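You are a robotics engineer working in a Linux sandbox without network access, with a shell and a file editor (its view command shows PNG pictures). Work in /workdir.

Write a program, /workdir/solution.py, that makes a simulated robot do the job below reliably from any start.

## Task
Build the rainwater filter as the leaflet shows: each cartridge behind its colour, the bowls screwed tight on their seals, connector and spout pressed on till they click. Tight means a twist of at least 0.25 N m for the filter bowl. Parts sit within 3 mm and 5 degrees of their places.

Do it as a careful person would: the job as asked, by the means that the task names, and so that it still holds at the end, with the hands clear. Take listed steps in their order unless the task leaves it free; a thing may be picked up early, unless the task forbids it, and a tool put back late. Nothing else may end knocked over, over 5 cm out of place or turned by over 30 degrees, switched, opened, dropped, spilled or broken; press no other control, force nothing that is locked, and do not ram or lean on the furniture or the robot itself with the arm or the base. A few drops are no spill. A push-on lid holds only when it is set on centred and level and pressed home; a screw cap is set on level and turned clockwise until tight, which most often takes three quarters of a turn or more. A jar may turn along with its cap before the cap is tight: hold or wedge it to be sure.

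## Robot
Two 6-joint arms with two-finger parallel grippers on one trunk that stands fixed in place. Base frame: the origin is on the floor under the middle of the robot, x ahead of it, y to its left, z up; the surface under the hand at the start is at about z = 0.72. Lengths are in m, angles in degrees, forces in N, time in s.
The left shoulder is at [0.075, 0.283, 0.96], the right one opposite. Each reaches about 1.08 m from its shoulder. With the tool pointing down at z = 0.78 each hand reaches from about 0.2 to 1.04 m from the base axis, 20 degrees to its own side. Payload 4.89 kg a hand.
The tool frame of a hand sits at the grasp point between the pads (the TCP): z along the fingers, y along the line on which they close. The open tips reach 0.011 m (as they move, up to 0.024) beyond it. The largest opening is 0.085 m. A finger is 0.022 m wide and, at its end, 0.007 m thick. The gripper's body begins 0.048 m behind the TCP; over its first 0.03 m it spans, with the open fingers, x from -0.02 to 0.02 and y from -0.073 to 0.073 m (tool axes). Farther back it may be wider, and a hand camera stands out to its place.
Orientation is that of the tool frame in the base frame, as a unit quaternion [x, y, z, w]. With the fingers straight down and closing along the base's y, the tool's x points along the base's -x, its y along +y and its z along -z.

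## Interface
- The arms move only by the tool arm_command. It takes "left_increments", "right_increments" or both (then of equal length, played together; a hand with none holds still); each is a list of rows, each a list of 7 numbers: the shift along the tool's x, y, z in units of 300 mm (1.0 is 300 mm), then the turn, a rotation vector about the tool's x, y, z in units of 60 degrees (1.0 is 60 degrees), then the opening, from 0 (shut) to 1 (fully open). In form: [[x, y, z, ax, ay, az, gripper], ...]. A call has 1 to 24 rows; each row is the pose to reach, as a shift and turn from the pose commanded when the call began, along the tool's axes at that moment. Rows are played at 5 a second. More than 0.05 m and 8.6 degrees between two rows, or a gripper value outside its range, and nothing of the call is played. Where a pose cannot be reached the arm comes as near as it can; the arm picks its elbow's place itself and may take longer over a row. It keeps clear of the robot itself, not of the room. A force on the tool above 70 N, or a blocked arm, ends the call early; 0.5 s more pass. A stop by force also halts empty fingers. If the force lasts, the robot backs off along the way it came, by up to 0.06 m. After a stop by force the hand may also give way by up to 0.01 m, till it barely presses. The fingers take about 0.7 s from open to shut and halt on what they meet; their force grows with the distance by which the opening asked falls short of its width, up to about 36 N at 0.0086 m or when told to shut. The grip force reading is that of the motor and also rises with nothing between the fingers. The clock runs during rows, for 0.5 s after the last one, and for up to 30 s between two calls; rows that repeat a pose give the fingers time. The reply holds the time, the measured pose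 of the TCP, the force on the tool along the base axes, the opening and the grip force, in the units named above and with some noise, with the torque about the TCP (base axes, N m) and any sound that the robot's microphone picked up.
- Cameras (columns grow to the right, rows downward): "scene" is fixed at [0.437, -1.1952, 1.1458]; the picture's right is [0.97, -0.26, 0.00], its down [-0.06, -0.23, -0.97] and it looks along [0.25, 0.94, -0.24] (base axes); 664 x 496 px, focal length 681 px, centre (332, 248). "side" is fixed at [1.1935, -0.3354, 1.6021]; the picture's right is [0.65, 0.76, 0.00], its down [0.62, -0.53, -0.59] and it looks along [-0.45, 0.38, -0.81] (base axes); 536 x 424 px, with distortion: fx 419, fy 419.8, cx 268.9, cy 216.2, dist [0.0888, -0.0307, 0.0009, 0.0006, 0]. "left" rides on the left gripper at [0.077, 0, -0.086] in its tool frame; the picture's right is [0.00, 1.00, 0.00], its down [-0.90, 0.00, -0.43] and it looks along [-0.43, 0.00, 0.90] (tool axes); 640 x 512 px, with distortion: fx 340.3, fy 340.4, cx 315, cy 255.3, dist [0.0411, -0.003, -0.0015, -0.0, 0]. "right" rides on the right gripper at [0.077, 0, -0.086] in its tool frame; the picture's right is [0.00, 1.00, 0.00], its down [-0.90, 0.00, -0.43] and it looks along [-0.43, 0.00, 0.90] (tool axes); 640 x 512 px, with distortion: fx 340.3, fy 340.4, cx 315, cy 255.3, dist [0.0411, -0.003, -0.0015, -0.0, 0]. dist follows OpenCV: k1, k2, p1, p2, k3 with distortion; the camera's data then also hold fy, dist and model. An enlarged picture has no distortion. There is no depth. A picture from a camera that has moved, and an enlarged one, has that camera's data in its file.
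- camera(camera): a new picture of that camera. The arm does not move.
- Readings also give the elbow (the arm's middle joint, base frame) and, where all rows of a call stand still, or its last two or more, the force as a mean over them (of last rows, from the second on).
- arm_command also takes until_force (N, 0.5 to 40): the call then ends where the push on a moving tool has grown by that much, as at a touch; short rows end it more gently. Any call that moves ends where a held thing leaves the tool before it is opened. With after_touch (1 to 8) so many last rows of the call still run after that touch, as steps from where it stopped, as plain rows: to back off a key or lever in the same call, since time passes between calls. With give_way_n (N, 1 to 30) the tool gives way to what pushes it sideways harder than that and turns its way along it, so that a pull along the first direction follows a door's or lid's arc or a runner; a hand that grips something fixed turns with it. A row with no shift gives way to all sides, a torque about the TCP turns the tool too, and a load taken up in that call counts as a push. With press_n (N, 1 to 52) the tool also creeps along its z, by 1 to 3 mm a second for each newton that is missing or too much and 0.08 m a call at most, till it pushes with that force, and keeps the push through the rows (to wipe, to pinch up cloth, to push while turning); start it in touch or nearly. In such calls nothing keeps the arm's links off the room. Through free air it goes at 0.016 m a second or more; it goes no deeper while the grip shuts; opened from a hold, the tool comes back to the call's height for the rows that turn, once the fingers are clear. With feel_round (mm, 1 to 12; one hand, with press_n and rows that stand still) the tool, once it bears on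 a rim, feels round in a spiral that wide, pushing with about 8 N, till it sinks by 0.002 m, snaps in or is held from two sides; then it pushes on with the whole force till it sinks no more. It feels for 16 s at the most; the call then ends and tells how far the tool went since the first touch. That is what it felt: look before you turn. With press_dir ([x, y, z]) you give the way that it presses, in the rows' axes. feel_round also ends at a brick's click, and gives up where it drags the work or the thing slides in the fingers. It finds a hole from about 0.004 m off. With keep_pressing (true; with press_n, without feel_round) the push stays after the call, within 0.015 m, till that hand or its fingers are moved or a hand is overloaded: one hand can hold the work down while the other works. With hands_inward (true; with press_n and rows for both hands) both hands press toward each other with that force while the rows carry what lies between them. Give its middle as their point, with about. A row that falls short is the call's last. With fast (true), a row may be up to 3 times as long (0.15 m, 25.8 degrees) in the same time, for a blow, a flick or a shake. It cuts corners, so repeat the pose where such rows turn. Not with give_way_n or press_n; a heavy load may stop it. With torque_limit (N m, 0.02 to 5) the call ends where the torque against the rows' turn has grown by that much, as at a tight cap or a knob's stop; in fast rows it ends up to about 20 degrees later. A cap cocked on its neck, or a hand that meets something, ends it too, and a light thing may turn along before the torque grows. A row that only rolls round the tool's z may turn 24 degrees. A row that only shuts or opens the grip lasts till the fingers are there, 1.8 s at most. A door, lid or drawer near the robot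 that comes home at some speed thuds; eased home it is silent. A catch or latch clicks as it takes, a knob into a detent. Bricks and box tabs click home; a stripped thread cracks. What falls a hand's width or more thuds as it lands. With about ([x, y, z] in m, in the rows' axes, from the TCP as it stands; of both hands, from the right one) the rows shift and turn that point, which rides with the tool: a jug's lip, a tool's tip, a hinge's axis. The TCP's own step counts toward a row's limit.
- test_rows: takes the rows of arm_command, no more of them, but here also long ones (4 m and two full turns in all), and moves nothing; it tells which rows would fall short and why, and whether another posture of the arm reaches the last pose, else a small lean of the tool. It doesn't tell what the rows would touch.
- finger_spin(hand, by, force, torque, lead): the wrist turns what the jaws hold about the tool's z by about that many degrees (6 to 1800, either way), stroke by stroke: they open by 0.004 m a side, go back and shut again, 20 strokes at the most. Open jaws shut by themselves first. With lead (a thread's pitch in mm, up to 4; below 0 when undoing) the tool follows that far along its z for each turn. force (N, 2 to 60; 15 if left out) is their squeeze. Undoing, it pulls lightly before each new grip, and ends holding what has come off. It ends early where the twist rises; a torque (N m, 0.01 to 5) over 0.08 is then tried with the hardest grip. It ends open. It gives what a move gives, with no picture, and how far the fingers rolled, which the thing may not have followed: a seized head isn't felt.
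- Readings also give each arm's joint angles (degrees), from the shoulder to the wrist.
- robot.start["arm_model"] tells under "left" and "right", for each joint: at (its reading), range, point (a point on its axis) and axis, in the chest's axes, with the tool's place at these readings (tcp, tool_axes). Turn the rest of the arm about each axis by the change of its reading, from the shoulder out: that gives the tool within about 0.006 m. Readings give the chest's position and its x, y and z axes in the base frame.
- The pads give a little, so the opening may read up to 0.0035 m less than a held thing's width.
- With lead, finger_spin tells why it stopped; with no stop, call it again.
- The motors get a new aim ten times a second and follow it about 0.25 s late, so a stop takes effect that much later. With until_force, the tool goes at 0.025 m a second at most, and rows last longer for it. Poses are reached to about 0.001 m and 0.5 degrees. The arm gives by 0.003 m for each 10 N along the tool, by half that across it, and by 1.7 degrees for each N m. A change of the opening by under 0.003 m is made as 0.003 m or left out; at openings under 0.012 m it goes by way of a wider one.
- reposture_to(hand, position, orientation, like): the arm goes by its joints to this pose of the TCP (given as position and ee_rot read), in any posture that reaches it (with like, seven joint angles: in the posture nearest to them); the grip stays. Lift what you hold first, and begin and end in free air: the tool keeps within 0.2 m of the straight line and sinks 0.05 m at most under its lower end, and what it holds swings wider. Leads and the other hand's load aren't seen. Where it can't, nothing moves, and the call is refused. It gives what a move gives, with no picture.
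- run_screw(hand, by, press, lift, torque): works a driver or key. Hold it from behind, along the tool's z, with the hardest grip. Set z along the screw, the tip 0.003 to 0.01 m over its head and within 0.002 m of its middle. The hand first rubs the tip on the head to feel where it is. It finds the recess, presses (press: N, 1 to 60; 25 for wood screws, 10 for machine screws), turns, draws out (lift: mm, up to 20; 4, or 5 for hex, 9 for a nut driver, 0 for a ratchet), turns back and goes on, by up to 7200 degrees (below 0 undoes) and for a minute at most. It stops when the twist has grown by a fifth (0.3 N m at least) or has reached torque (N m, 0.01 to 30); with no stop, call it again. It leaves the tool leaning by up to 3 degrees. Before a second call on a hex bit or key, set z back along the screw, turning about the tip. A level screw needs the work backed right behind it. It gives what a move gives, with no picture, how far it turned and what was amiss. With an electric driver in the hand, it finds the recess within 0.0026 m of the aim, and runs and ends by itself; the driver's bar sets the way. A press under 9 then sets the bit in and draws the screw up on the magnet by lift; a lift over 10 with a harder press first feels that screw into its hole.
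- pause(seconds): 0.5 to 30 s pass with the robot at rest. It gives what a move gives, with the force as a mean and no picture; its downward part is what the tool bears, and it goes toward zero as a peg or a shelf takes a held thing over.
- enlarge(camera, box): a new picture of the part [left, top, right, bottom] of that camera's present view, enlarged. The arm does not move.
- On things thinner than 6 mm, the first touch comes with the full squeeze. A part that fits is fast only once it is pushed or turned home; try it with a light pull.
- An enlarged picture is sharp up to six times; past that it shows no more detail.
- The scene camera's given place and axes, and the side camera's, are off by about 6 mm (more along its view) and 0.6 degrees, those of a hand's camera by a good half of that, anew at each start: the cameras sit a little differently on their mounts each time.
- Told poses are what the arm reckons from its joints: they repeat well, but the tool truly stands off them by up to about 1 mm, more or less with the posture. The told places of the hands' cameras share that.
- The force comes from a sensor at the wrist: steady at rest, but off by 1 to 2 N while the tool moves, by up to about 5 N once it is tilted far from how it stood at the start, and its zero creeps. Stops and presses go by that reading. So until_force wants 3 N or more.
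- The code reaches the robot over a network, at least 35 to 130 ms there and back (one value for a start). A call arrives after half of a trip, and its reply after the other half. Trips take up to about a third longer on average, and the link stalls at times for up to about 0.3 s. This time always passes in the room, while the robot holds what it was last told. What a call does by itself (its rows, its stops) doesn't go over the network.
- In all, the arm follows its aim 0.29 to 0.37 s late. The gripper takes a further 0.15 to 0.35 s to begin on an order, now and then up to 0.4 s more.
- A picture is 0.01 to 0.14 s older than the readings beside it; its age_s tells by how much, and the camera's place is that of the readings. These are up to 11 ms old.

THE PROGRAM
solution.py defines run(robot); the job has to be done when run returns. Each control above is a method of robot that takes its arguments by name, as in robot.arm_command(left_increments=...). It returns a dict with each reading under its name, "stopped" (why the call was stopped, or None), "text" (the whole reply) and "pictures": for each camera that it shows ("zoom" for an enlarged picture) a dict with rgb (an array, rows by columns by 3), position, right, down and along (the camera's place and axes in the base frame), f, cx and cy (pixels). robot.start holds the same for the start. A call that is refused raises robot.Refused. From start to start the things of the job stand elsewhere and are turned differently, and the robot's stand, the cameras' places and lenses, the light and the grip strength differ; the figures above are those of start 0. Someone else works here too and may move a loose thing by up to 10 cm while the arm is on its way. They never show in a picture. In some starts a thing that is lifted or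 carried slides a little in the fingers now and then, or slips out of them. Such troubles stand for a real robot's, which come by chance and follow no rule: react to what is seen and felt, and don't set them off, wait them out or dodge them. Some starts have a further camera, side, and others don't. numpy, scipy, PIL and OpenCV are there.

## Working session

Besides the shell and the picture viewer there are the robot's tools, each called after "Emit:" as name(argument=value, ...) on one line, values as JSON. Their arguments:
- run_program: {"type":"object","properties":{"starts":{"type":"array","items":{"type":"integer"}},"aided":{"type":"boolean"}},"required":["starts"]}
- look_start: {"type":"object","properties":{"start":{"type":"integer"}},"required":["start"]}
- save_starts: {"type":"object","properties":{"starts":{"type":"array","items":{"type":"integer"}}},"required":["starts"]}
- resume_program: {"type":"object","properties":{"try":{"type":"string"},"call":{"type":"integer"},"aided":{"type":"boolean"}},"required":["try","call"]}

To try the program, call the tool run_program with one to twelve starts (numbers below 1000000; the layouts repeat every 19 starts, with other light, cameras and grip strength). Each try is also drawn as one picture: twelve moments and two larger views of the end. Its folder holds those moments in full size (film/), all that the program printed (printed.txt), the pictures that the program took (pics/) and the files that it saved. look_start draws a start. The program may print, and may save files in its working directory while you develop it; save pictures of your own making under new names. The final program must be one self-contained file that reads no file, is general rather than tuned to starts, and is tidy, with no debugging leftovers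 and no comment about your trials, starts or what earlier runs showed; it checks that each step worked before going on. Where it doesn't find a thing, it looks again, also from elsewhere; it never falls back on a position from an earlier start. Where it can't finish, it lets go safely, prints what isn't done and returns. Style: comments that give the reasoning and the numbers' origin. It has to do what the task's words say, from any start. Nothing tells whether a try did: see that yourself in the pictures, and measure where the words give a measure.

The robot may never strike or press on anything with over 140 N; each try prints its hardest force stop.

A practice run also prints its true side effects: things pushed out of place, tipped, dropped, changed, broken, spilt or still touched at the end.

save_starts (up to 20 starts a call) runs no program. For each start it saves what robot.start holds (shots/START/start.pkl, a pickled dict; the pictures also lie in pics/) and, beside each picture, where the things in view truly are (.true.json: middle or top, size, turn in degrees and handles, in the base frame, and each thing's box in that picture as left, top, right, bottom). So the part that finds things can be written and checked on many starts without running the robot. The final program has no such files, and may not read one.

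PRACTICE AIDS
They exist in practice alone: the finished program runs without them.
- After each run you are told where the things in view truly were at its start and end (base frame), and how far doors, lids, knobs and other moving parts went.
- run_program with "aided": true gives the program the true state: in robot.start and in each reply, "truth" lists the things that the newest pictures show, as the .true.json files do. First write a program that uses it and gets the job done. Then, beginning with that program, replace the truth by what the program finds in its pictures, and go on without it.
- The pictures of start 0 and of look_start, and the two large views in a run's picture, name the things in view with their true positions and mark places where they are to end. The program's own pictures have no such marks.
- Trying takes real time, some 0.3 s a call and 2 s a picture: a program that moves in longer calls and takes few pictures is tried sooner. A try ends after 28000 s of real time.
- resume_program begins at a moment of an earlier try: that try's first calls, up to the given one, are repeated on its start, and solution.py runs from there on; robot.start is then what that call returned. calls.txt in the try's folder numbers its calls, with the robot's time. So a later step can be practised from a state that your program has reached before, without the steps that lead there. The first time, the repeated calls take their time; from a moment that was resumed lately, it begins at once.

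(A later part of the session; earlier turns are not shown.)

```bash
cd /workdir/src; cat h_plan.py i_bench.py
```

```text
# ---------------------------------------------------------------------------------------------
# Keeping clear
# ---------------------------------------------------------------------------------------------

AMPLE = 0.02  # clearances are not measured beyond this


class Body:
    """Points on something that moves, each with the margin that it needs, grouped in cells for a quick first check."""

    def __init__(self, points, margins):
        cells, index = np.unique(np.round(points / 0.025), axis=0, return_inverse=True)
        self.points, self.margins, self.centres, self.index = points, margins, cells * 0.025, index.ravel()

    def clearance(self, T, scene, bare=False):
        close = scene.distances(carry(T, self.centres)) < 0.03 + AMPLE  # half a cell's diagonal and the largest margin
        near = close.any(0)[self.index]
        distances = scene[close.any(1)].distances(carry(T, self.points[near])) - (0 if bare else self.margins[near])
        return distances.min(initial=AMPLE)


@functools.cache
def hand_body(millimetres):
    """The gripper at an opening, with its camera. The fingertips may come to 0.5 mm of things, its back to 8 mm."""
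    shape = join(gripper_shape(millimetres * MM), box([30, 104], [-20, 20], [-122, -97], "hand"), box([68, 104], [-20, 20], [-97, -76], "hand"))
    fine, coarse = shape.skin(4 * MM), shape.skin(9 * MM)
    points = np.r_[fine[fine[:, 2] > -0.015], coarse[coarse[:, 2] <= -0.015]]
    return Body(points, np.interp((tip_reach(millimetres * MM) - points[:, 2]) / MM, [0, 20, 70, 120], [0.5, 1.5, 4, 8]) * MM)


@functools.cache
def part_body(kind):
    points = SHAPES[kind].skin(6 * MM)
    return Body(points, np.full(len(points), MM))


class Room:
    """What one hand has to keep clear of. A railing, 0.3 m higher than the table, runs about 0.2 m beyond the things
    on the left. So below that height the arm keeps within 0.1 m of the ground that it knows, except to the right."""

    def __init__(self, hand, scene, ground):
        right = unit(np.cross(ground.mean(0), EZ))
        self.hand, self.scene, self.fence = hand, scene, ConvexHull(np.r_[ground, ground + 0.4 * right][:, :2]).equations

    def clearance(self, poses, opening, load=None):
        """For each pose how far the arm, the hand and a load (its kind and hold) stay from things, beyond their margins."""
        arm, body = self.hand.arm, hand_body(round(opening / MM))
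        poses = np.reshape(poses, (-1, 4, 4))
        places = arm.joints(arm.angles(poses))[0]
        # Balls of 70 mm cover the forearm and the wrist's housings.
        balls = np.concatenate([places[:, 2:], places[:, 1:2] + np.array([[0.4], [0.6], [0.8]]) * (places[:, 2:3] - places[:, 1:2]),
                                backed(poses, 0.18)[:, None, :3, 3]], axis=1)
        result = self.scene.distances(balls.reshape(-1, 3)).min(0).reshape(len(poses), -1).min(1) - 0.07
        points = np.concatenate([balls, carry(poses, body.centres)], axis=1)
        inside = 0.1 - (points[..., :2] @ self.fence[:, :2].T + self.fence[:, 2]).max(-1)
        result = np.minimum(result, np.maximum(inside, points[..., 2] - TABLE - 0.33).min(1))
        for i, T in enumerate(poses):
            result[i] = min(result[i], body.clearance(T, self.scene), part_body(load[0]).clearance(T @ load[1], self.scene) if load else AMPLE)
        return result

    def raised(self, T, height):
        """The pose at no less than this height, moved toward or away from the shoulder as far as reach demands."""
        outward = unit((T[:3, 3] - self.hand.arm.foot) * [1, 1, 0])
        shifts = np.array(sorted(np.arange(-0.2, 0.1, 0.01), key=abs))[:, None] * outward + max(0, height - T[2, 3]) * EZ
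        poses = shifted(T, shifts)
        return poses[np.argmax(self.hand.arm.slack(poses) > 2)] if height > T[2, 3] else T

    def route(self, goal, opening, load=None):
        """The lowest clear way, as legs: up, across by the joints (which keeps within their ranges) and down."""
        arm, start = self.hand.arm, self.hand.aim

        def across(A, B):
            a, b = arm.angles(A), arm.angles(B)
            path = arm.joints(a + np.linspace(0, 1, 900)[:, None] * (b - a))[1]
            return np.r_[A[None], path[1:-1], B[None]]

        ends = self.clearance([start, goal], opening, load) - MM
        # An empty hand passes over the tallest part (133 mm) in case one has been moved; a load stays low in case it slips.
        lowest = TABLE + 0.18 * (not load and gap(start, goal)[0] > 0.15)
        for detour, height in itertools.product((False, True), np.arange(lowest, TABLE + 0.5, 0.04)):
            A, B = self.raised(start, height), self.raised(goal, height)
            stops = [A, self.raised(ready_pose(arm), height), B] if detour else [A, B]
            legs = [straight(start, A), *map(across, stops, stops[1:]), straight(B, goal)]
            legs = [leg for leg in legs if max(gap(leg[0], leg[-1]) / np.array([MM / 5, 0.1])) > 1] or legs[:1]
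            samples = np.concatenate([paced(leg, 0.015, 5) for leg in legs])
            # The arm cuts corners, so it needs room; near its ends the way may be as tight as they are.
            needed = np.minimum(0.75 * AMPLE, np.min([min(end, 0) + 0.12 * gap(T, samples)[0] for end, T in zip(ends, (start, goal))], axis=0))
            order = np.argsort(np.arange(len(samples)) % 7, kind="stable")  # a way that is blocked then fails early
            if arm.slack(samples).min() > min(0, arm.slack(start)) - 2 and all(
                    self.clearance(samples[i], opening, load)[0] >= needed[i] for i in order):
                return legs
        raise Trouble("there is no clear way")


def ready_pose(arm):
    """Drawn in and high up before its own shoulder, an arm is out of the other's way."""
    return pose(arm.foot + [0.36, 0.03 * np.sign(arm.foot[1]), 0.19], pointing(0, 10))


# ---------------------------------------------------------------------------------------------
# Ways to take hold of a part
# ---------------------------------------------------------------------------------------------

# The tool's pose in the part's frame; the fingers' distance on the part and before; how much deeper than planned
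# they may go if nothing stops them; and a cost, on a scale of degrees.
Grip = namedtuple("Grip", "T width opening spare cost")
ROUND = np.arange(0, 360, 15)


def grips_at(place, width, opening, azimuths, leans, bites, cost=0):
    """Grips on a round piece that runs along the place's z. A bite is how far (mm) the tips reach past the place."""
    return [Grip(backed(place @ pose(rotation=pointing(azimuth, lean)), tip_reach(width * MM) - bite * MM),
                 width * MM, opening * MM, min(bites[0] - bite, 2.5) * MM, cost + 1.5 * (bites[0] - bite))
            for azimuth, lean, bite in itertools.product(azimuths, leans, bites)]


@functools.cache
def grips(kind):
    at = lambda height: pose([0, 0, height * MM])
    slight, steep = (0, 8, -8, 16, -16, 24, -24, 32, -32), (45, -45, -60, -75, -90)
    if kind == "seal":
        # By its wall, so that it stays round; flat pads on the curved wall stand 7 mm apart, 26.3 mm from its middle.
        # The wall is low: with much of a lean one corner of the inner pad would miss it.
        return [grip for azimuth in ROUND for lean in slight[:3] for grip in
                grips_at(turn(EZ, azimuth) @ pose([0, 26.3 * MM, 2.3 * MM]), 7, 15, (0, 180), [lean], (4, 1.6), 2 * abs(lean))]
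    if kind == "bowl":
        return grips_at(at(107), 58, 72, ROUND, slight, (9,)) + grips_at(at(90), 56, 72, ROUND, steep, (9,), 10)
    if kind == "connector":
        # By the barb, with the tips just over the nut: that shoulder then takes the push, which friction would not.
        return grips_at(at(48), 12, 28, ROUND, slight, (6, 4, 2)) + grips_at(at(31), 25, 40, ROUND, steep, (7,), 30)
    if kind == "spout":
        # From above with the arch between the fingers, or from the side as it lies. The arch hides the socket from a
        # camera on its side. Grips on the arch only serve to pull it out of a tight spot.
        sides = [side + off for side in (90, 270) for off in (0, -12, 12, -24, 24)]
        arch = SHAPES["spout"].frames[-8:-1]
        return ([grip for height in (72, 78, 84) for azimuth in (0, 180) for grip in
                 grips_at(at(height), 9, 24, [azimuth], slight, (9,), azimuth / 12)]
                + [grip for height in (42, 47, 53, 62, 72, 82, 92) for grip in
                   grips_at(at(height), 9, 22, sides, (35, 45, 55, -45, -60, -75, -90), (7, 4, 1.5), height / 10)]
                + [grip for place in arch for grip in grips_at(place, 9, 22, ROUND, (90, -90), (5, 3.5), 20)])
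    return grips_at(at(86), 39, 56, ROUND, slight, (13,)) + grips_at(at(75), 39, 56, ROUND, steep, (11,), 10)


@functools.cache
def sound(kind, index, pressed):
    """Whether the shut hand meets the part with its pads alone; for a push, also whether it catches on the
    part within 12 mm of sliding, as the pads hold 16 to 22 N only."""
    grip = grips(kind)[index]
    body = hand_body(round(grip.width / MM) + 2)
    return body.clearance(grip.T, SHAPES[kind], bare=True) > -0.3 * MM and (
        not pressed or body.clearance(shifted(grip.T, -0.012 * EZ), SHAPES[kind], bare=True) < -0.5 * MM)


# ---------------------------------------------------------------------------------------------
# What is known of the table, and how it is kept up to date
# ---------------------------------------------------------------------------------------------

# Large and plain things come first, since what has been found explains away its share of the pictures.
INVENTORY = ("base", "leaflet", "seal", "seal", "seal", "rest", "bowl", "bowl", "bowl",
             "blue cartridge", "black cartridge", "white cartridge", "connector", "stand", "spout")
AIDS = ("leaflet", "rest", "stand")  # these only matter as obstacles
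# Heights (mm) at which a thing may stand level: first where it is set out, then where it may land on the base or in its place.
LEVELS = {"seal": (13, 0, 29.5), "bowl": (0, 29, 44), "connector": (0, 29, 46), "spout": (12, 0, 29, 39),
          **{f"{colour} cartridge": (0, 29, 48) for colour in ("white", "blue", "black")}}
FOUND, GONE = 0.34, 0.22  # a thing rates 0.4 to 0.8 where it is, and a false match under 0.3


class Thing:
    def __init__(self, kind):
        self.kind, self.T = kind, None
        self.sure = False  # whether it is still where it was last seen
        self.missed = False  # whether it has yet to be looked for
        self.seat = None  # its pose on the base, once it sits there
        self.views = []  # the last close pictures of it where it now is
        self.turned = 0  # how far a bowl has been screwed on
        self.clicked = False

    def lose(self):
        self.sure, self.missed, self.views = False, True, []

    @property
    def shape(self):
        return SHAPES[self.kind].at(self.T)

    @property
    def middle(self):
        return carry(self.T, part_body(self.kind).points).mean(0)


def raised_by(millimetres, rotation=np.eye(3)):
    return pose((TABLE + millimetres * MM) * EZ, rotation)


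def flat_spout(side):
    """On either side, the spout lies on the rim of its socket and the top of its arch."""
    return raised_by(13.4, spin(EX, side * 94))


def stances(kind):
    """The ways in which a thing can rest, each with the headings to try: first those as it is set out,
    then those of a part that has fallen. A lying spout may be propped up at either end."""
    headings = np.arange(0, *{"base": (180, 4), "rest": (180, 4), "leaflet": (360, 5), "spout": (360, 8)}.get(kind, (1,)))
    level = [(raised_by(height), headings) for height in LEVELS.get(kind, (0,))]
    if kind in ("base", "seal", *AIDS):
        return [level]
    if kind == "spout":
        propped = [raised_by(height, spin(EX, side * slope)) for side in (-1, 1) for height, slope in ((27, 100), (10, 76))]
        return [[(T, headings) for T in (flat_spout(-1), flat_spout(1), *propped)], level]
    return [level[:1], level[1:], [(raised_by(SHAPES[kind].halves[0, 0] / MM, spin(EX, 90)), np.arange(0, 360, 12))]]


def best_views(kind, T, others, views):
    """The four pictures that show most of a thing from closest by."""
    points = carry(T, part_body(kind).points[:60])
    return sorted(views, key=lambda view: -showing(others, view, points).mean() ** 2 / np.linalg.norm(points.mean(0) - view.eye))[:4]


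def refine(kind, T, others, views, tolerance):
    """The fitted pose and its rating. A thing is taken to rest flat, unless a free pose fits clearly better."""
    shape, results = SHAPES[kind], []
    middle = pose(carry(T, part_body(kind).points).mean(0))
    if kind == "spout" and tilt_of(T) > 45:
        flat, axis = flat_spout(np.sign(T[2, 1])), 2
    else:
        flat, axis = min(map(raised_by, LEVELS.get(kind, (0,))), key=lambda level: abs(level[2, 3] - T[2, 3])), 0
    flat = pose([*T[:2, 3], 0]) @ turn(EZ, heading(T[:3, axis]) - heading(flat[:3, axis])) @ flat
    if gap(flat, T)[0] < 6 * MM and gap(flat, T)[1] < 15:
        swivel = 5 * (kind in ("base", "spout", "rest", "leaflet"))
        # The base's height is left a little free, since the arm's own height is only good to 1 mm.
        found, quality, _ = fit(shape, flat, twists(middle, (10, 10, 0.7 * (kind == "base")), (0, 0, swivel)), others, views, tolerance)
        results.append((quality + 0.07, quality, found))
    if not results or kind == "seal" or axis:
        found, quality, _ = fit(shape, T, twists(middle, (10, 10, 6), (10, 10, 10 * (kind == "spout" or tilt_of(T) > 45))),
                                others, views, tolerance)
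        results.append((quality, quality, found))
    _, quality, T = max(results, key=lambda result: result[0])
    return T, quality * np.sqrt(agreement(shape.at(T), others, views)[0])


class Bench:
    """The two hands and all things on the table."""

    def __init__(self, robot):
        self.hands = [Hand(robot, side) for side in HANDS]
        self.hand = None  # the one at work; the other waits in its ready pose
        self.things = [Thing(kind) for kind in INVENTORY]
        self.base = self.things[0]
        self.starts = np.array([hand.aim[:3, 3] for hand in self.hands])
        self.ground = np.zeros((0, 3))  # the corners of the area in which things have been seen: there the table is sure to be

    def able(self):
        """The hands whose cameras can be trusted, the one at work first."""
        return sorted((hand for hand in self.hands if hand.tint is not None), key=lambda hand: hand is not self.hand)

    def scene(self, *without):
        return join(SHAPES["seal"][:0], *(thing.shape for thing in self.things if thing.sure and thing not in without))

    def room(self, hand, *without):
        feet = np.array([each.arm.foot for each in self.hands])
        x, y, z = feet[0] / MM
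        # The table, the robot's cross-beam 160 mm under its shoulders, the shoulders and the other arm.
        solids = [box([-2000, 2000], [-2000, 2000], [600, TABLE / MM], "wood"),
                  box([x - 120, x + 120], [-y - 140, y + 140], [z - 220, z - 160], "hand"),
                  *(rod(foot / MM - 160 * EZ, foot / MM + 70 * EZ, 150, "hand") for foot in feet)]
        for other in self.hands:
            if other is not hand:
                waiting = other.aim if self.hand in (None, hand) else ready_pose(other.arm)
                joints = np.r_[other.arm.joints(other.arm.angles(waiting))[0], [waiting[:3, 3]]] / MM
                solids += [rod(a, b, 170, "hand") for a, b in zip(joints, joints[1:])]
        # What could not be found again still counts as an obstacle where it was last seen.
        solids += [thing.shape for thing in self.things if not (thing.sure or thing.missed or thing.T is None or thing in without)]
        return Room(hand, join(self.scene(hand.load, *without), *solids), np.r_[self.ground, self.starts, feet])

    # Getting about

    def travel(self, hand, goal, opening=None):
        if self.hand not in (None, hand):
            self.park()
        self.hand = hand
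        opening = hand.opening if opening is None else opening
        room, load = self.room(hand), hand.load and (hand.load.kind, hand.hold)
        width = hand.width if hand.load else opening
        if opening != hand.opening and room.clearance(hand.aim, width)[0] < AMPLE / 2:  # the fingers need room to move
            self.travel(hand, room.raised(hand.aim, hand.aim[2, 3] + 0.08))
        legs = room.route(goal, width, load)
        hand.settle(np.concatenate([paced(leg, 0.03 if load else 0.04) for leg in legs]), opening)

    def park(self):
        self.travel(self.hand, ready_pose(self.hand.arm))

    def look(self, centre, distance, toward=None, lean=0):
        """A picture of a place from a distance, by the hand that gets nearest to the wanted bearing and lean."""
        choices = []
        for hand in self.able():
            bearing = heading(centre - hand.arm.foot) if toward is None else toward
            options = grid(bearing + ROUND, (-20, -10, 0, 10, 20, 30, 40), (1, 1.3))
            axes = pointing(options[:, 0], options[:, 1])
            poses = pose(centre - (axes @ (hand.mount[:3, 3] + distance * options[:, 2:] * hand.mount[:3, 2])[..., None])[..., 0], axes)
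            costs = abs(wrap(options[:, 0] - bearing)) + abs(options[:, 1] - lean) + 40 * options[:, 2] + 30 * (hand is not self.hand)
            room = self.room(hand)
            choices += [(cost, room, T) for cost, T, slack in zip(costs, poses, hand.arm.slack(poses)) if slack > 3]
        for _, room, T in sorted(choices, key=lambda choice: choice[0]):
            if room.clearance(T, 0.085)[0] > 0.9 * AMPLE:
                self.travel(room.hand, T, 0.085)
                return room.hand.snap()
        raise Trouble("no hand can look there")

    # Finding things

    def survey(self):
        """Each hand calibrates its camera over the spot where it started; those pictures also show the table."""
        views = []
        self.hand = self.hands[1]
        for hand, spot in zip(self.hands, 0.8 * self.starts + 0.2 * self.starts[::-1]):
            own = []
            # Rolls and leans of the tool make a fault in the camera's mount show as a shift of the grain.
            for roll, lean, height in ((-85, 0, 0.3), (0, 0, 0.3), (85, 0, 0.3), (30, 25, 0.3), (-30, -15, 0.38), (0, 15, 0.46)):
                low = pose([*spot[:2], TABLE], pointing(heading(spot) + roll, lean))
                self.travel(hand, self.room(hand).raised(low, TABLE + height), 0.085)
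                own.append(hand.snap())
            fix, tint, matches = calibrate(own, spot + 0.08 * unit(spot * [1, 1, 0]))
            if matches < 100:
                print(f"the {hand.side} camera could not be calibrated, so that hand rests")
                continue
            hand.fix, hand.tint = fix, tint
            for view in own:
                view.balance(tint)
            views += own
        middle = self.starts.mean(0) * [1, 1, 0]
        middle += 0.15 * unit(middle) + TABLE * EZ
        across = np.cross(EZ, unit(middle * [1, 1, 0]))
        for offset in (None, -0.25, 0.25, 0, -0.4, 0.4):
            if offset is not None:
                views.append(self.look(middle + offset * across, 0.5))
            for thing in self.things[:-1]:
                if not thing.sure:
                    self.find(thing, views, middle, 0.7)
            if all(thing.sure for thing in self.things[:-1]):
                break
        # Chrome is hard to make out from afar: the spout is sought from close by, beginning at its stand.
        stand, spout = self.things[-2:]
        spout.T = pose(stand.middle if stand.sure else middle)
        spout.lose()

    def guesses(self, thing, views, centre, radius, fallen):
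        """Lists of poses worth fitting, one for each way of resting. The spout may also stand on its stand, facing any way."""
        shape, others, stand = SHAPES[thing.kind], self.scene(thing), self.things[-2]
        if thing.kind == "spout" and stand.sure:
            upright = stand.T @ pose([0, 0, 0.012]) @ turn(EZ, np.arange(0, 360, 8))
            best = best_views("spout", upright[0], others, views)
            yield sorted(upright, key=lambda T: -resemblance(shape[-9:].at(T), others, best, 3 * MM))[:2]
        for ways in stances(thing.kind)[:None if fallen else 1]:
            yield [T for _, T in candidates(shape, ways, others, views, centre, radius)[:40]]

    def find(self, thing, views, centre, radius, fallen=False):
        """Seeks a thing in pictures, among the things that are known."""
        kind, others = thing.kind, self.scene(thing)
        twins = [other.T for other in self.things if other.sure and other is not thing and other.kind == kind]

        def possible(T, share, slack):
            """Whether it would touch the table or some other thing there, without being inside one."""
            points = carry(T, part_body(kind).points[:400])
            distances = np.minimum(others.distances(points).min(0, initial=1), points[:, 2] - TABLE)
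            return distances.min() < slack and (distances < -3 * MM).mean() < share and all(gap(T, twin)[0] > 0.02 for twin in twins)

        for guesses in self.guesses(thing, views, centre, radius, fallen):
            results = []
            for T in [T for T in guesses if possible(T, 0.3, 0.02)][:8 if kind == "spout" else 3]:
                best = best_views(kind, T, others, views)
                T, rating = refine(kind, T, others, best, 0.012)
                # A seal rests on the seal rest, which is only sought after it.
                if rating > FOUND and possible(T, 0.1, 0.02 if kind == "seal" else 4 * MM) and agreement(SHAPES[kind].at(T), others, best)[1] > 40:
                    results.append((rating, T, best))
            if results:
                _, T, best = max(results, key=lambda result: result[0])
                self.update(thing, T)
                thing.sure, thing.missed, thing.views = True, False, best[:2]
                ground = np.r_[self.ground, carry(T, part_body(kind).points)]
                self.ground = ground[ConvexHull(ground[:, :2]).vertices]
                return True
        return False

    def seek(self, thing):
        """Looks for a thing round where it was last, from more and more sides, then farther off."""
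        middle = np.r_[self.ground, self.starts].mean(0)
        centre = (middle if thing.T is None else thing.T[:3, 3]) * [1, 1, 0] + TABLE * EZ
        bearing, views = heading(centre), []
        for turned, distance, share in ((-45, 0.3, 0), (45, 0.3, 0), (0, 0.4, 0), (90, 0.3, 0), (-90, 0.3, 0), (0, 0.55, 0.5), (0, 0.6, 1)):
            place = centre + share * (middle - centre) * [1, 1, 0]
            views.append(self.look(place, distance, bearing + turned))
            if len(views) > 1 and self.find(thing, views, place, distance - 0.1, fallen=len(views) > 2):
                return
        raise Trouble(f"the {thing.kind} is not to be seen")

    def catch_up(self):
        """Finds again whatever is no longer where it was."""
        for thing in self.things:
            if thing.missed:
                try:
                    self.seek(thing)
                except Trouble as trouble:
                    print(trouble)
                    thing.missed = False

    # Measuring things

    def update(self, thing, T):
        thing.T = T
        for part in self.things:
            if part.seat is not None and thing is self.base:
                part.T = T @ part.seat

    def measure(self, thing, view):
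        """Brings a thing's pose up to date, together with its last pictures if it has not moved since."""
        others = self.scene(thing)
        T, rating = refine(thing.kind, thing.T, others, [view], 6 * MM)
        if rating < GONE:
            thing.lose()
            raise Trouble(f"the {thing.kind} is not where it was")
        still = gap(T, thing.T)[0] < 4 * MM
        thing.views = [old for old in thing.views[:2] if still and old.side == view.side]
        thing.views.insert(0, view)
        self.update(thing, refine(thing.kind, T, others, thing.views, 2 * MM)[0] if len(thing.views) > 1 else T)

    def review(self, view, *without):
        """Someone else may move things: those in plain view are checked."""
        for thing in self.things:
            if thing.sure and thing.seat is None and thing not in without:
                others, points = self.scene(thing), carry(thing.T, part_body(thing.kind).points[:200])
                if showing(others, view, points).mean() > 0.8 and refine(thing.kind, thing.T, others, [view], 5 * MM)[1] < GONE:
                    thing.lose()
        if any(thing.missed for thing in self.things):
            raise Trouble("something has been moved")

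    def read_labels(self):
        """The colours before the necks, from the inlet on. Seen from the labels' side the inlet is on the left."""
        base, colours = self.base, {"white": "white", "blue": "navy", "black": "black"}
        patch = grid(np.linspace(-28, 28, 15), [-50], np.linspace(9, 22, 5)) * MM
        ends = [base.T, base.T @ turn(EZ, 180)]
        ends.sort(key=lambda T: -T[:3, 1] @ T[:3, 3])  # the side toward the robot first
        for T in ends * 2:
            view = self.look(carry(T, patch).mean(0), 0.3, heading(T[:3, 1]), 20)
            before = base.T
            self.measure(base, view)
            T = base.T @ inverse(before) @ T
            points = [carry(T, patch + x * MM * EX) for x in NECKS]
            seen = [sample(view.colours, view.project(p))[showing(self.scene(), view, p)] for p in points]
            shares = [{name: likeness(c, [list(PAINTS).index(paint)]).sum() / (len(c) + 5) for name, paint in colours.items()} for c in seen]
            order = max(itertools.permutations(colours), key=lambda order: sum(share[name] for share, name in zip(shares, order)))
            if all(share[name] > 0.3 for share, name in zip(shares, order) if name != "white"):
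                self.update(base, T)
                return order
        raise Trouble("the labels on the base can't be read")
```

```bash
cd /workdir/src; cat j_job.py
```

```text
# ---------------------------------------------------------------------------------------------
# The job
# ---------------------------------------------------------------------------------------------

# A goal is a pose on the base or on the table, and the way of getting there. Its two heights are over that pose:
# where the part is let go, and where it comes clear of the neck, peg, cartridge or stub that it goes onto.
Goal = namedtuple("Goal", "T on_base way release entry")
Plan = namedtuple("Plan", "cost part origin goal hand grip spin")
HOVER, NEAR, RETREAT = 0.1, 0.045, 0.07  # how far back the hand looks twice before it grips, and goes after it lets go
PITCH, THREAD = 3 * MM, 1080  # a bowl sinks 3 mm a turn and meets its seal after three turns
TIGHT = 0.42  # N m: well over the 0.25 that are asked, given a reading that is good to 0.05
ATTEMPTS = 10


def on_base(x, z, way, release, entry):
    return Goal(pose([x * MM, 0, z * MM]), True, way, release * MM, entry * MM)


def on_table(T):
    return Goal(T, False, "set", 0, 0.02)


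def strain(arm, poses):
    """What poses (..., k) that follow each other cost: a leaning tool, a rolled wrist and joints near their limits."""
    slack = arm.slack(poses).min(-1)
    cost = 180 - tilt_of(poses[..., 0, :, :]) + abs(arm.angles(poses[..., 0, :, :])[..., 5]) / 15 + 2 * np.maximum(10 - slack, 0)
    return np.where(slack > 0, cost, np.inf)


class Job(Bench):
    def __init__(self, robot):
        super().__init__(robot)
        self.shunned = []  # tool poses at which something went wrong, so that a new attempt is a different one

    def where(self, goal):
        return self.base.T @ goal.T if goal.on_base else goal.T

    # Planning

    def plan(self, part, start, goal, bound=np.inf):
        """The best hand and grip to bring a part from a pose to a goal, if there is one that costs less than the bound."""
        table = grips(part.kind)
        G = np.array([grip.T for grip in table])
        spins = turn(EZ, [0] if part.kind == "spout" else ROUND)
        picks, places = start @ G, (self.where(goal) @ spins)[:, None] @ G
        low, high = goal.release, goal.entry + 0.02
        sinking = -8 * MM * (goal.way == "press")  # the fingers may slide that far under the push
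        picks = np.stack([picks, backed(picks, NEAR / 2), backed(picks, NEAR), backed(picks, HOVER), shifted(picks, 0.04 * EZ)], -3)
        places = np.stack([shifted(places, height * EZ) for height in (low + sinking, (low + high) / 2, high)]
                          + [backed(shifted(places, low * EZ), RETREAT)], -3)
        best = None
        for hand in self.able():
            whole, room = self.room(hand, part), self.room(hand, part)
            whole.scene = join(room.scene, SHAPES[part.kind].at(start))
            costs = strain(hand.arm, picks) + 1.5 * strain(hand.arm, places) + [grip.cost for grip in table] + 15 * (hand is not self.hand)
            for T in self.shunned:
                for poses in (picks[..., 0, :, :], places[..., 0, :, :]):
                    distance, angle = gap(T, poses)
                    costs = costs + 25 * ((distance < 0.03) & (angle < 25))
            known = {}

            def extra(poses, grip, load, target):
                """The cost of passing close to things, or of not seeing the target."""
                key = (np.round(poses[0], 4) + 0).tobytes(), grip.opening
                if key not in known:
                    around, opening = (room, grip.width + 2 * MM) if load else (whole, grip.opening)
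                    clear = around.clearance(poses[0], opening)[0]
                    if clear > 0:
                        clear = min(clear, around.clearance(poses[1:4], opening).min() + MM,
                                    room.clearance(poses[0], grip.width)[0], room.clearance(poses[2], grip.width, load)[0] + MM)
                    eye = (poses[2] @ hand.mount)[:3, 3]
                    hidden = room.scene.cast(eye, unit(target - eye)[None])[0][0] < np.linalg.norm(target - eye) - 0.025
                    known[key] = 3 * max(0, 6 - clear / MM) + 10 * hidden if clear > 0 else np.inf
                return known[key]

            for flat in np.argsort(costs, axis=None):
                s, g = divmod(flat, len(table))
                cost, grip = costs[s, g], table[g]
                if cost >= bound:
                    break
                if sound(part.kind, g, goal.way == "press"):
                    cost += extra(picks[g], grip, None, picks[g, 0, :3, 3])
                    if cost < bound:
                        cost += extra(places[s, g], grip, (part.kind, inverse(grip.T)), self.where(goal)[:3, 3])
                    if cost < bound:
                        bound, best = cost, Plan(cost, part, start, goal, hand, grip, spins[s])
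        return best

    def clearings(self, part, stance, headings):
        """Free places on the table for a part, those nearest to it first."""
        ground, others = self.ground, self.scene(part)
        edges = ConvexHull(ground[:, :2]).equations
        spots = grid(*(np.arange(low, high, 0.04) for low, high in zip(ground.min(0)[:2], ground.max(0)[:2])), [0])
        poses = (pose(spots)[:, None] @ turn(EZ, headings) @ stance).reshape(-1, 4, 4)
        points, free = part_body(part.kind).centres, []
        for T in sorted(poses, key=lambda T: np.linalg.norm(T[:3, 3] - part.T[:3, 3])):
            placed = carry(T, points)
            apart = all(gap(T, other)[0] > 0.1 or gap(T, other)[1] > 20 for other in free)
            if apart and (placed[:, :2] @ edges[:, :2].T + edges[:, 2]).max() < 0 and others.distances(placed).min() > 0.025:
                free.append(T)
                yield on_table(T)

    def waysides(self, part):
        """Where a part can be put in order to take a better hold of it, or to have it out of the way."""
        if part.kind != "spout":
            return itertools.islice(self.clearings(part, raised_by(0), [0]), 12)
        stance = flat_spout(np.sign(part.T[2, 1])) if tilt_of(part.T) > 45 else raised_by(0)
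        return itertools.islice(self.clearings(part, stance, ROUND[::2]), 36)

    def choose(self, kind, goal):
        """The next move toward a goal: straight there if that can be done, else by way of another place."""
        parts = [thing for thing in self.things if thing.kind == kind and thing.seat is None]
        if not any(part.sure for part in parts):
            self.seek(parts[0])
        parts = [part for part in parts if part.sure]
        best = None
        for part in parts:
            if not self.lying_on(part):
                best = self.plan(part, part.T, goal, best.cost if best else np.inf) or best
        if best:
            return best
        for part in parts:
            for burden in self.lying_on(part):
                for stop in self.waysides(burden):
                    if best := self.plan(burden, burden.T, stop):
                        return best
            # The spout can also stand on its outlet, not yet pressed, while the hand changes its grip.
            turned = [goal._replace(T=goal.T @ turn(EZ, side * angle), way="slide") for angle in range(0, 121, 20)
                      for side in (1, -1) if kind == "spout" and tilt_of(part.T) > 45]
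            stops = turned + list(self.waysides(part))
            for stop in stops:
                if self.plan(part, shifted(self.where(stop), stop.release * EZ), goal) and (best := self.plan(part, part.T, stop)):
                    return best
            for stop in stops[len(turned):]:
                if best := self.plan(part, part.T, stop):
                    return best
        for part in parts:
            part.lose()  # perhaps it was seen wrongly
        raise Trouble("no hand can bring it there")

    def lying_on(self, part):
        """The loose parts that would be lifted along with this one."""
        points = carry(part.T, part_body(part.kind).points)
        above = np.concatenate([points + height * EZ for height in (0.006, 0.012, 0.018)])
        return [thing for thing in self.things[1:] if thing.sure and thing.seat is None and thing is not part and thing.kind not in AIDS
                and thing.shape.distances(above).min() < min(-MM, thing.shape.distances(points - 0.006 * EZ).min())]

    # Taking and bringing

    def take(self, plan):
        """The part is measured twice on the way in, and must still be there before the fingers shut."""
        part, hand, grip = plan.part, plan.hand, plan.grip
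        self.travel(hand, backed(part.T @ grip.T, HOVER), grip.opening)
        view = hand.snap()
        self.measure(part, view)
        self.review(view, part)
        hand.line(backed(part.T @ grip.T, NEAR))
        self.measure(part, hand.snap())
        distance, angle = gap(plan.origin, part.T)
        target = part.T @ grip.T
        if distance > 8 * MM or angle > 10 or self.room(hand).clearance(target, grip.opening)[0] < -1.5 * MM:
            raise Trouble("it lies otherwise than was thought")
        hand.line(backed(target, NEAR - 5 * MM))
        if hand.feel(backed(target, -grip.spare)) and (inverse(hand.measured) @ target)[2, 3] > 2.5 * MM:
            self.shunned.append(target)
            part.lose()
            raise Trouble("the fingers touched something on the way in")
        share, points = agreement(part.shape, self.scene(part), [hand.snap()])
        if points > 20 and share < 0.3:
            part.lose()
            raise Trouble(f"the {part.kind} is not between the fingers")
        hand.grip(0)
        if not -4 * MM < hand.width - grip.width < 3 * MM or hand.width < 3 * MM:
            self.shunned.append(target)
            hand.grip(grip.opening)
            part.lose()
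            raise Trouble("the fingers did not close on it")
        # The shutting fingers have centred the part between them.
        off = (inverse(hand.measured) @ target)[1, 3]
        hand.load, hand.hold = part, pose([0, -off, 0]) @ inverse(hand.measured) @ part.T
        part.views = []
        hand.line(shifted(hand.aim, 0.04 * EZ), step=0.015)

    def measure_hold(self, hand, view):
        """A part may have slid along the pads or swung between them; across them it can't move."""
        part = hand.load
        pads = backed(hand.measured, -0.015)
        freedom = twists(pads, (2, 0.3, 2), (0.3, 1.5, 0.3))
        if part.kind == "spout":
            freedom = np.r_[freedom, twists(part.T, (0, 0, 0), (0, 0, 3))]
        T, quality, weight = fit(SHAPES[part.kind], part.T, freedom, self.scene(part), [view], 5 * MM)
        if weight > 15 and quality > GONE:
            part.T, hand.hold = T, inverse(hand.measured) @ T

    def bring(self, plan):
        """Just over its goal the part is measured together with the base, so that the camera's errors cancel."""
        part, goal, hand = plan.part, plan.goal, plan.hand
        target = lambda height: shifted(self.where(goal) @ plan.spin @ inverse(hand.hold), height * EZ)
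        for _ in range(2):
            self.travel(hand, target(goal.entry + 0.02))
            view = hand.snap()
            if goal.on_base:
                self.measure(self.base, view)
            self.measure_hold(hand, view if part.kind not in ("connector", "spout") else hand.snap(part.T[:3, 3] + 0.03 * EZ, 0.05))
            hand.line(target(goal.entry + 0.008))
            if self.lower(hand, goal, target):
                break
            hand.line(target(goal.entry + 0.02), step=0.01)
        else:
            self.shunned.append(target(0))
            raise Trouble("it does not go on")
        hand.load = None
        part.T = shifted(self.where(goal) @ plan.spin, goal.release * (goal.way in ("screw", "slide")) * EZ)
        hand.grip(plan.grip.width + 5.2 * MM)  # no wider than needed: inside a seal the finger has the peg at its back
        hand.line(backed(hand.aim, RETREAT), step=0.015)

    def lower(self, hand, goal, target):
        """Tells whether the part went down to where it is let go."""
        left = lambda: hand.measured[2, 3] - target(0)[2, 3]
        hand.sounds = ""
        if goal.way in ("drop", "screw"):
            # A seal is let go where the inner finger meets the top of the neck, and drops round it.
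            hand.feel(target(goal.release - 5 * MM), step=3 * MM)
            return left() < goal.release + 4 * MM
        if not self.slide_on(hand, goal, target, left):
            return False
        if goal.way == "press":
            hand.load.clicked = self.press_home(hand)
            return hand.load.clicked
        if goal.way == "slide":
            hand.press(11, 10)  # enough for the stub's friction, too little for the click
        elif left() > goal.release:
            hand.feel(target(goal.release - 4 * MM))
        return left() < goal.release + 4 * MM

    def slide_on(self, hand, goal, target, left):
        """A hole finds its peg or stub from 1 mm off. If the part stops on the rim it is lifted and tried nearby,
        most of all along the camera's line of sight, where the measurement is least sure."""
        ahead = unit((hand.aim @ hand.mount)[:3, 2] * [1, 1, 0])
        for forward, aside in sorted(grid(range(-3, 4), (0, -1, 1)), key=lambda steps: np.hypot(*steps * [1, 1.6]))[:15]:
            shift = 1.2 * MM * (forward * ahead + aside * np.cross(EZ, ahead))
            hand.line(shifted(target(goal.entry + 3 * MM), shift), step=5 * MM)
            if hand.feel(shifted(target(goal.entry - 6 * MM), shift), step=2.5 * MM):
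                hand.press(7, 6)
            if left() < goal.entry - 4 * MM:
                return True
            hand.line(shifted(hand.aim, (goal.entry + 3 * MM - left()) * EZ), step=5 * MM)
        return False

    @staticmethod
    def press_home(hand):
        """Push fits take up to 24 N. The click tells that one is home; if none is heard, it must stand a pull
        that is harder than the stub's friction."""
        for force in (28, 34, 40):
            hand.press(force, 14)
            if "snap" in hand.sounds or "click" in hand.sounds:
                return True
        hand.press(1, 8)
        return hand.feel(shifted(hand.aim, 8 * MM * EZ), 12, MM)

    # Seeing that a part sits in its place

    def occupant(self, kind, goal):
        """The part that has reached a goal, if any: a seal counts once it is round its peg, a push fit once it has clicked."""
        for part in self.things:
            if part.kind == kind and part.sure and (part.clicked or goal.way != "press"):
                off = (inverse(self.where(goal)) @ part.T)[:3, 3]
                if np.hypot(*off[:2]) < 0.022 and off[2] < 0.02 if kind == "seal" else (
                        np.hypot(*off[:2]) < 5 * MM and off[2] < goal.release + 4 * MM and tilt_of(part.T) < 6):
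                    return part

    def finish(self, part, goal):
        if goal.way == "drop":
            self.settle_seal(part, goal)
        elif part.seat is None and goal.way != "press":
            self.measure(part, self.look(part.middle, 0.2))
            if self.occupant(part.kind, goal) is not part:
                raise Trouble("it does not sit in its place")
        if part.seat is None:
            part.seat = shifted(goal.T, goal.release * (goal.way == "screw") * EZ)
            self.update(self.base, self.base.T)
        if goal.way == "screw":
            self.screw(part)

    def seal_pose(self, seal, home, view):
        """Seated, or leaning on the neck in any direction? The pose that explains the most red pixels wins."""
        shape, others, red = SHAPES["seal"], self.scene(seal), list(PAINTS).index("red")
        leaning = [home @ turn(EZ, angle) @ pose([off * MM, 0, high * MM]) @ turn(EY, tilt)
                   for off, high, tilt in ((2, 8, 16), (10, 11, 22)) for angle in ROUND[::3]]
        poses = [fit(shape, T, twists(T, (4, 4, 2), (5, 5, 0)), others, [view], 5 * MM)[0] for T in (home, *leaning)]
        side = np.arange(-48, 49, 1.5)
        points = carry(home, grid(side, side, [8]) * MM)
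        seen = likeness(sample(view.colours, view.project(points)), [red]) > 0.4
        drawn = [render(join(shape.at(T), others, view.screen), view.eye, points)[2] == red for T in poses]
        overlaps = [(mask & seen).sum() / max((mask | seen).sum(), 1) for mask in drawn]
        if max(overlaps) < 0.35:
            seal.lose()
            raise Trouble("it is not on its neck")
        return poses[np.argmax(overlaps)]

    def settle_seal(self, seal, goal):
        """A seal has under 1 mm of play on its neck, and often stays leaning on the edge. If it is off centre
        a fingertip pushes its low side in; if it is wedged, one presses its high side down to the neck's top."""
        pressed = False
        for _ in range(6):
            view = self.look(self.where(goal)[:3, 3], 0.2)
            self.measure(self.base, view)
            home = self.where(goal)
            seal.T = self.seal_pose(seal, home, view)
            off = seal.T[:3, 3] - home[:3, 3]
            if tilt_of(seal.T) < 5 and np.linalg.norm(off) < 3 * MM:
                return
            low = unit((off + 0.05 * seal.T[:3, 2]) * [1, 1, 0])
            pressed = off @ low < 4 * MM and not pressed
            # The shut tips are 14 mm thick, the seal's rim is 30 mm from its middle, the neck's top 16 mm over its seat.
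            if pressed:
                self.poke(seal, home[:3, 3] - 0.026 * low + 0.027 * EZ, -0.016 * EZ, low, 12)
            else:
                start = 0.041 + max(off @ low, 0)
                self.poke(seal, home[:3, 3] + start * low + 1.2 * MM * EZ, (0.035 - start) * low, low, 3)
        raise Trouble("it stays leaning on its neck")

    def poke(self, part, start, stroke, facing, force):
        """The shut fingertips go down to a point, and from there along a stroke until they push with the force."""
        options = grid(heading(facing) + np.array([90, -90, 70, -70, 110, -110]), (0, 8, -8, 16, -16))
        poses = backed(pose(start, pointing(*options.T)), tip_reach(0))
        poses = shifted(poses, 0.011 * abs(np.sin(np.radians(options[:, 1:]))) * EZ)  # leaning, a tip's corner is lower
        choices = []
        for hand in self.able():
            room = self.room(hand, part)
            costs = strain(hand.arm, np.stack([poses, backed(poses, NEAR)], 1)) + abs(abs(wrap(options[:, 0] - heading(facing))) - 90)
            choices += [(cost + 15 * (hand is not self.hand) - 5 * min(clear / MM, 0), hand, T)
                        for cost, T, clear in zip(costs, poses, room.clearance(shifted(poses, 2 * MM * EZ), 0))]
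        cost, hand, T = min(choices, key=lambda choice: choice[0])
        if cost == np.inf:
            raise Trouble("no hand can reach it")
        self.travel(hand, backed(T, NEAR), 0)
        hand.feel(T)
        hand.feel(shifted(hand.aim, stroke), force, 1.5 * MM)
        hand.line(shifted(hand.aim, -2 * MM * unit(stroke)))
        hand.line(backed(hand.aim, NEAR))

    # Screwing

    def plan_strokes(self, bowl):
        """The hand and grip that can turn a bowl farthest at a time, where such a stroke begins, and its angle."""
        angles, options = np.arange(0, -720, -6), []
        for hand, lean in itertools.product(self.able(), (0, 8, -8, 16, -16, 24, -24)):
            grip = grips_at(pose([0, 0, 0.107]), 58, 68, [0], [lean], [9])[0]
            poses = bowl.T @ turn(EZ, angles[:60]) @ grip.T
            free = np.minimum(hand.arm.slack(poses), hand.arm.slack(backed(poses, NEAR))) > 1
            lowest = shifted(poses[free], -PITCH * (THREAD - bowl.turned) / 360 * EZ)
            if free.any():
                free[free] = self.room(hand, bowl).clearance(lowest, grip.opening) > 0
            run = 0
            for i, is_free in enumerate(np.r_[free, free]):
                run = min(run + 1, 56) * is_free
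                sweep = 6 * (run - 1)
                options.append((sweep / (1 + abs(lean) / 10) * (1 if hand is self.hand else 0.6), hand, grip, angles[i] + sweep, sweep))
        _, hand, grip, first, sweep = max(options, key=lambda option: option[0])
        if sweep < 30:
            raise Trouble("no hand has room to turn it")
        return hand, grip, first, sweep

    def screw(self, bowl):
        hand, grip, first, sweep = self.plan_strokes(bowl)
        start = lambda: bowl.T @ turn(EZ, first) @ grip.T
        quick = 23 if tilt_of(grip.T) > 179 else 7.5  # only a pure roll may take 24 degrees a row

        def stroke(angle, pace, pitch=PITCH, **options):
            """Turns the hand clockwise about the bowl's axis, sinking with the thread."""
            angles = np.linspace(0, angle, int(np.ceil(abs(angle) / pace)) + 1)[1:]
            before = hand.aim @ inverse(grip.T)
            poses = before @ pose(-pitch / 360 * angles[:, None] * EZ, spin(EZ, -angles)) @ grip.T
            stopped = hand.play(np.r_[poses, poses[[-1]]], **options)
            done = angle + wrap(-heading((inverse(before) @ hand.measured @ inverse(grip.T))[:3, 0]) - angle)
            done -= 360 * (done > angle + 10)
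            if pitch:
                bowl.turned += done
                bowl.seat = shifted(bowl.seat, -pitch * done / 360 * EZ)
                self.update(self.base, self.base.T)
            return stopped, done

        def regrip(back):
            """Gives the torque's reading with the fingers open."""
            hand.grip(grip.opening)
            if back:
                stroke(-back, quick, 0)
            hand.line(start())
            zero = hand.reading("torque")[2]
            hand.grip(0)
            if abs(hand.width - grip.width) > 4 * MM:
                raise Trouble("the fingers did not close on it")
            return zero

        self.travel(hand, backed(start(), NEAR), grip.opening)
        self.measure(self.base, hand.snap())
        if hand.feel(start()):
            raise Trouble("the fingers touched something on the way in")
        used, snug = 0, False
        regrip(0)
        while not snug:
            if bowl.turned > THREAD + 540:
                raise Trouble("its thread does not bite")
            if used > sweep - 15:
                regrip(used)
                used = 0
            # A stop takes 0.3 s and the twist rises by 0.07 N m a degree, so the last quarter turn is made slowly.
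            free = THREAD - 90 - bowl.turned
            angle, pace = (min(sweep - used, free), quick) if free > 10 else (min(sweep - used, 66), 3)
            snug, done = stroke(angle, pace, torque_limit=0.15 if pace == 3 else 0.25)
            used += done
        zero = regrip(used)
        for _ in range(min(20, sweep // 2)):
            stroke(1.5, 1)
            if hand.reading("torque")[2] - zero > TIGHT:
                break
        else:
            raise Trouble("the twist does not rise")
        hand.grip(grip.opening)
        hand.line(backed(hand.aim, NEAR))
        if bowl.turned < THREAD - 180:
            raise Trouble("it jammed before it reached its seal")

    # The steps

    def put_down(self, plan):
        """A part that is still held goes back to where it came from, or else to any free place."""
        hand, part = plan.hand, plan.part
        for goal in itertools.chain([on_table(plan.origin)], self.waysides(part)):
            spins = turn(EZ, [0] if part.kind == "spout" or goal.T is plan.origin else ROUND)
            tools = goal.T @ spins @ inverse(hand.hold)
            costs = strain(hand.arm, np.stack([tools, shifted(tools, 0.04 * EZ), backed(tools, RETREAT)], 1))
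            best = np.argmin(costs)
            if costs[best] < np.inf and self.room(hand).clearance(tools[best], hand.width)[0] > -3 * MM:
                try:
                    return self.bring(plan._replace(goal=goal, spin=spins[best]))
                except Trouble:
                    if not hand.load:
                        raise
        raise Trouble("there is no place to put it down")

    def recover(self, plan):
        """Leaves the hand empty and clear of things."""
        hand = self.hand
        if hand.load:
            self.put_down(plan)
        if hand.aim[2, 3] < TABLE + 0.25:
            if hand.opening < hand.width + 3 * MM and hand.width > 3 * MM:
                hand.grip(hand.width + 0.01)
            back = backed(hand.aim, 0.04)
            hand.line(back if hand.arm.slack(back) > 0 else self.room(hand).raised(hand.aim, hand.aim[2, 3] + 0.04), step=0.015)

    def mount(self, kind, goal):
        plan = None
        for _ in range(ATTEMPTS):
            try:
                if not self.hand.load:
                    self.catch_up()
                    if not self.occupant(kind, goal):
                        plan = self.choose(kind, goal)
                        self.take(plan)
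                if self.hand.load:
                    self.bring(plan)
                    if plan.goal is not goal:
                        self.measure(plan.part, self.look(plan.part.middle, 0.2))
                if part := self.occupant(kind, goal):
                    return self.finish(part, goal)
            except Trouble as trouble:
                print(f"{kind}: {trouble}")
                try:
                    self.recover(plan)
                except Trouble as second:
                    print(f"{kind}: {second}")
        raise Trouble(f"the {kind} could not be fitted")

    def steps(self, colours):
        """The leaflet's steps. Within each the far necks come first, so that no hand leans over what it has just built."""
        necks = sorted(zip(NECKS, colours), key=lambda neck: -np.linalg.norm(carry(self.base.T, neck[0] * MM * EX[None])))
        return ([(f"the seal at the {colour} label", "seal", on_base(x, 29.5, "drop", 21, 40)) for x, colour in necks]
                + [(f"the {colour} cartridge", f"{colour} cartridge", on_base(x, 48, "set", 0, 20)) for x, colour in necks]
                + [(f"the bowl at the {colour} label", "bowl", on_base(x, 35, "screw", 9, 113)) for x, colour in necks]
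                + [("the hose connector", "connector", on_base(-PORT, 35, "press", 4, 18)),
                   ("the spout", "spout", on_base(PORT, 35, "press", 4, 18))])


def run(robot):
    job = Job(robot)
    undone = ["the whole filter"]
    try:
        job.survey()
        if not job.base.sure:
            job.seek(job.base)
        steps = job.steps(job.read_labels())
        undone = [name for name, _, _ in steps]
        for name, kind, goal in steps:
            job.mount(kind, goal)
            undone.remove(name)
    except Trouble as trouble:
        print(f"giving up: {trouble}")
    try:
        job.park()
    except Trouble as trouble:
        print(f"the hand stays where it is: {trouble}")
    print("not done: " + ", ".join(undone) if undone else "the filter is built")
```

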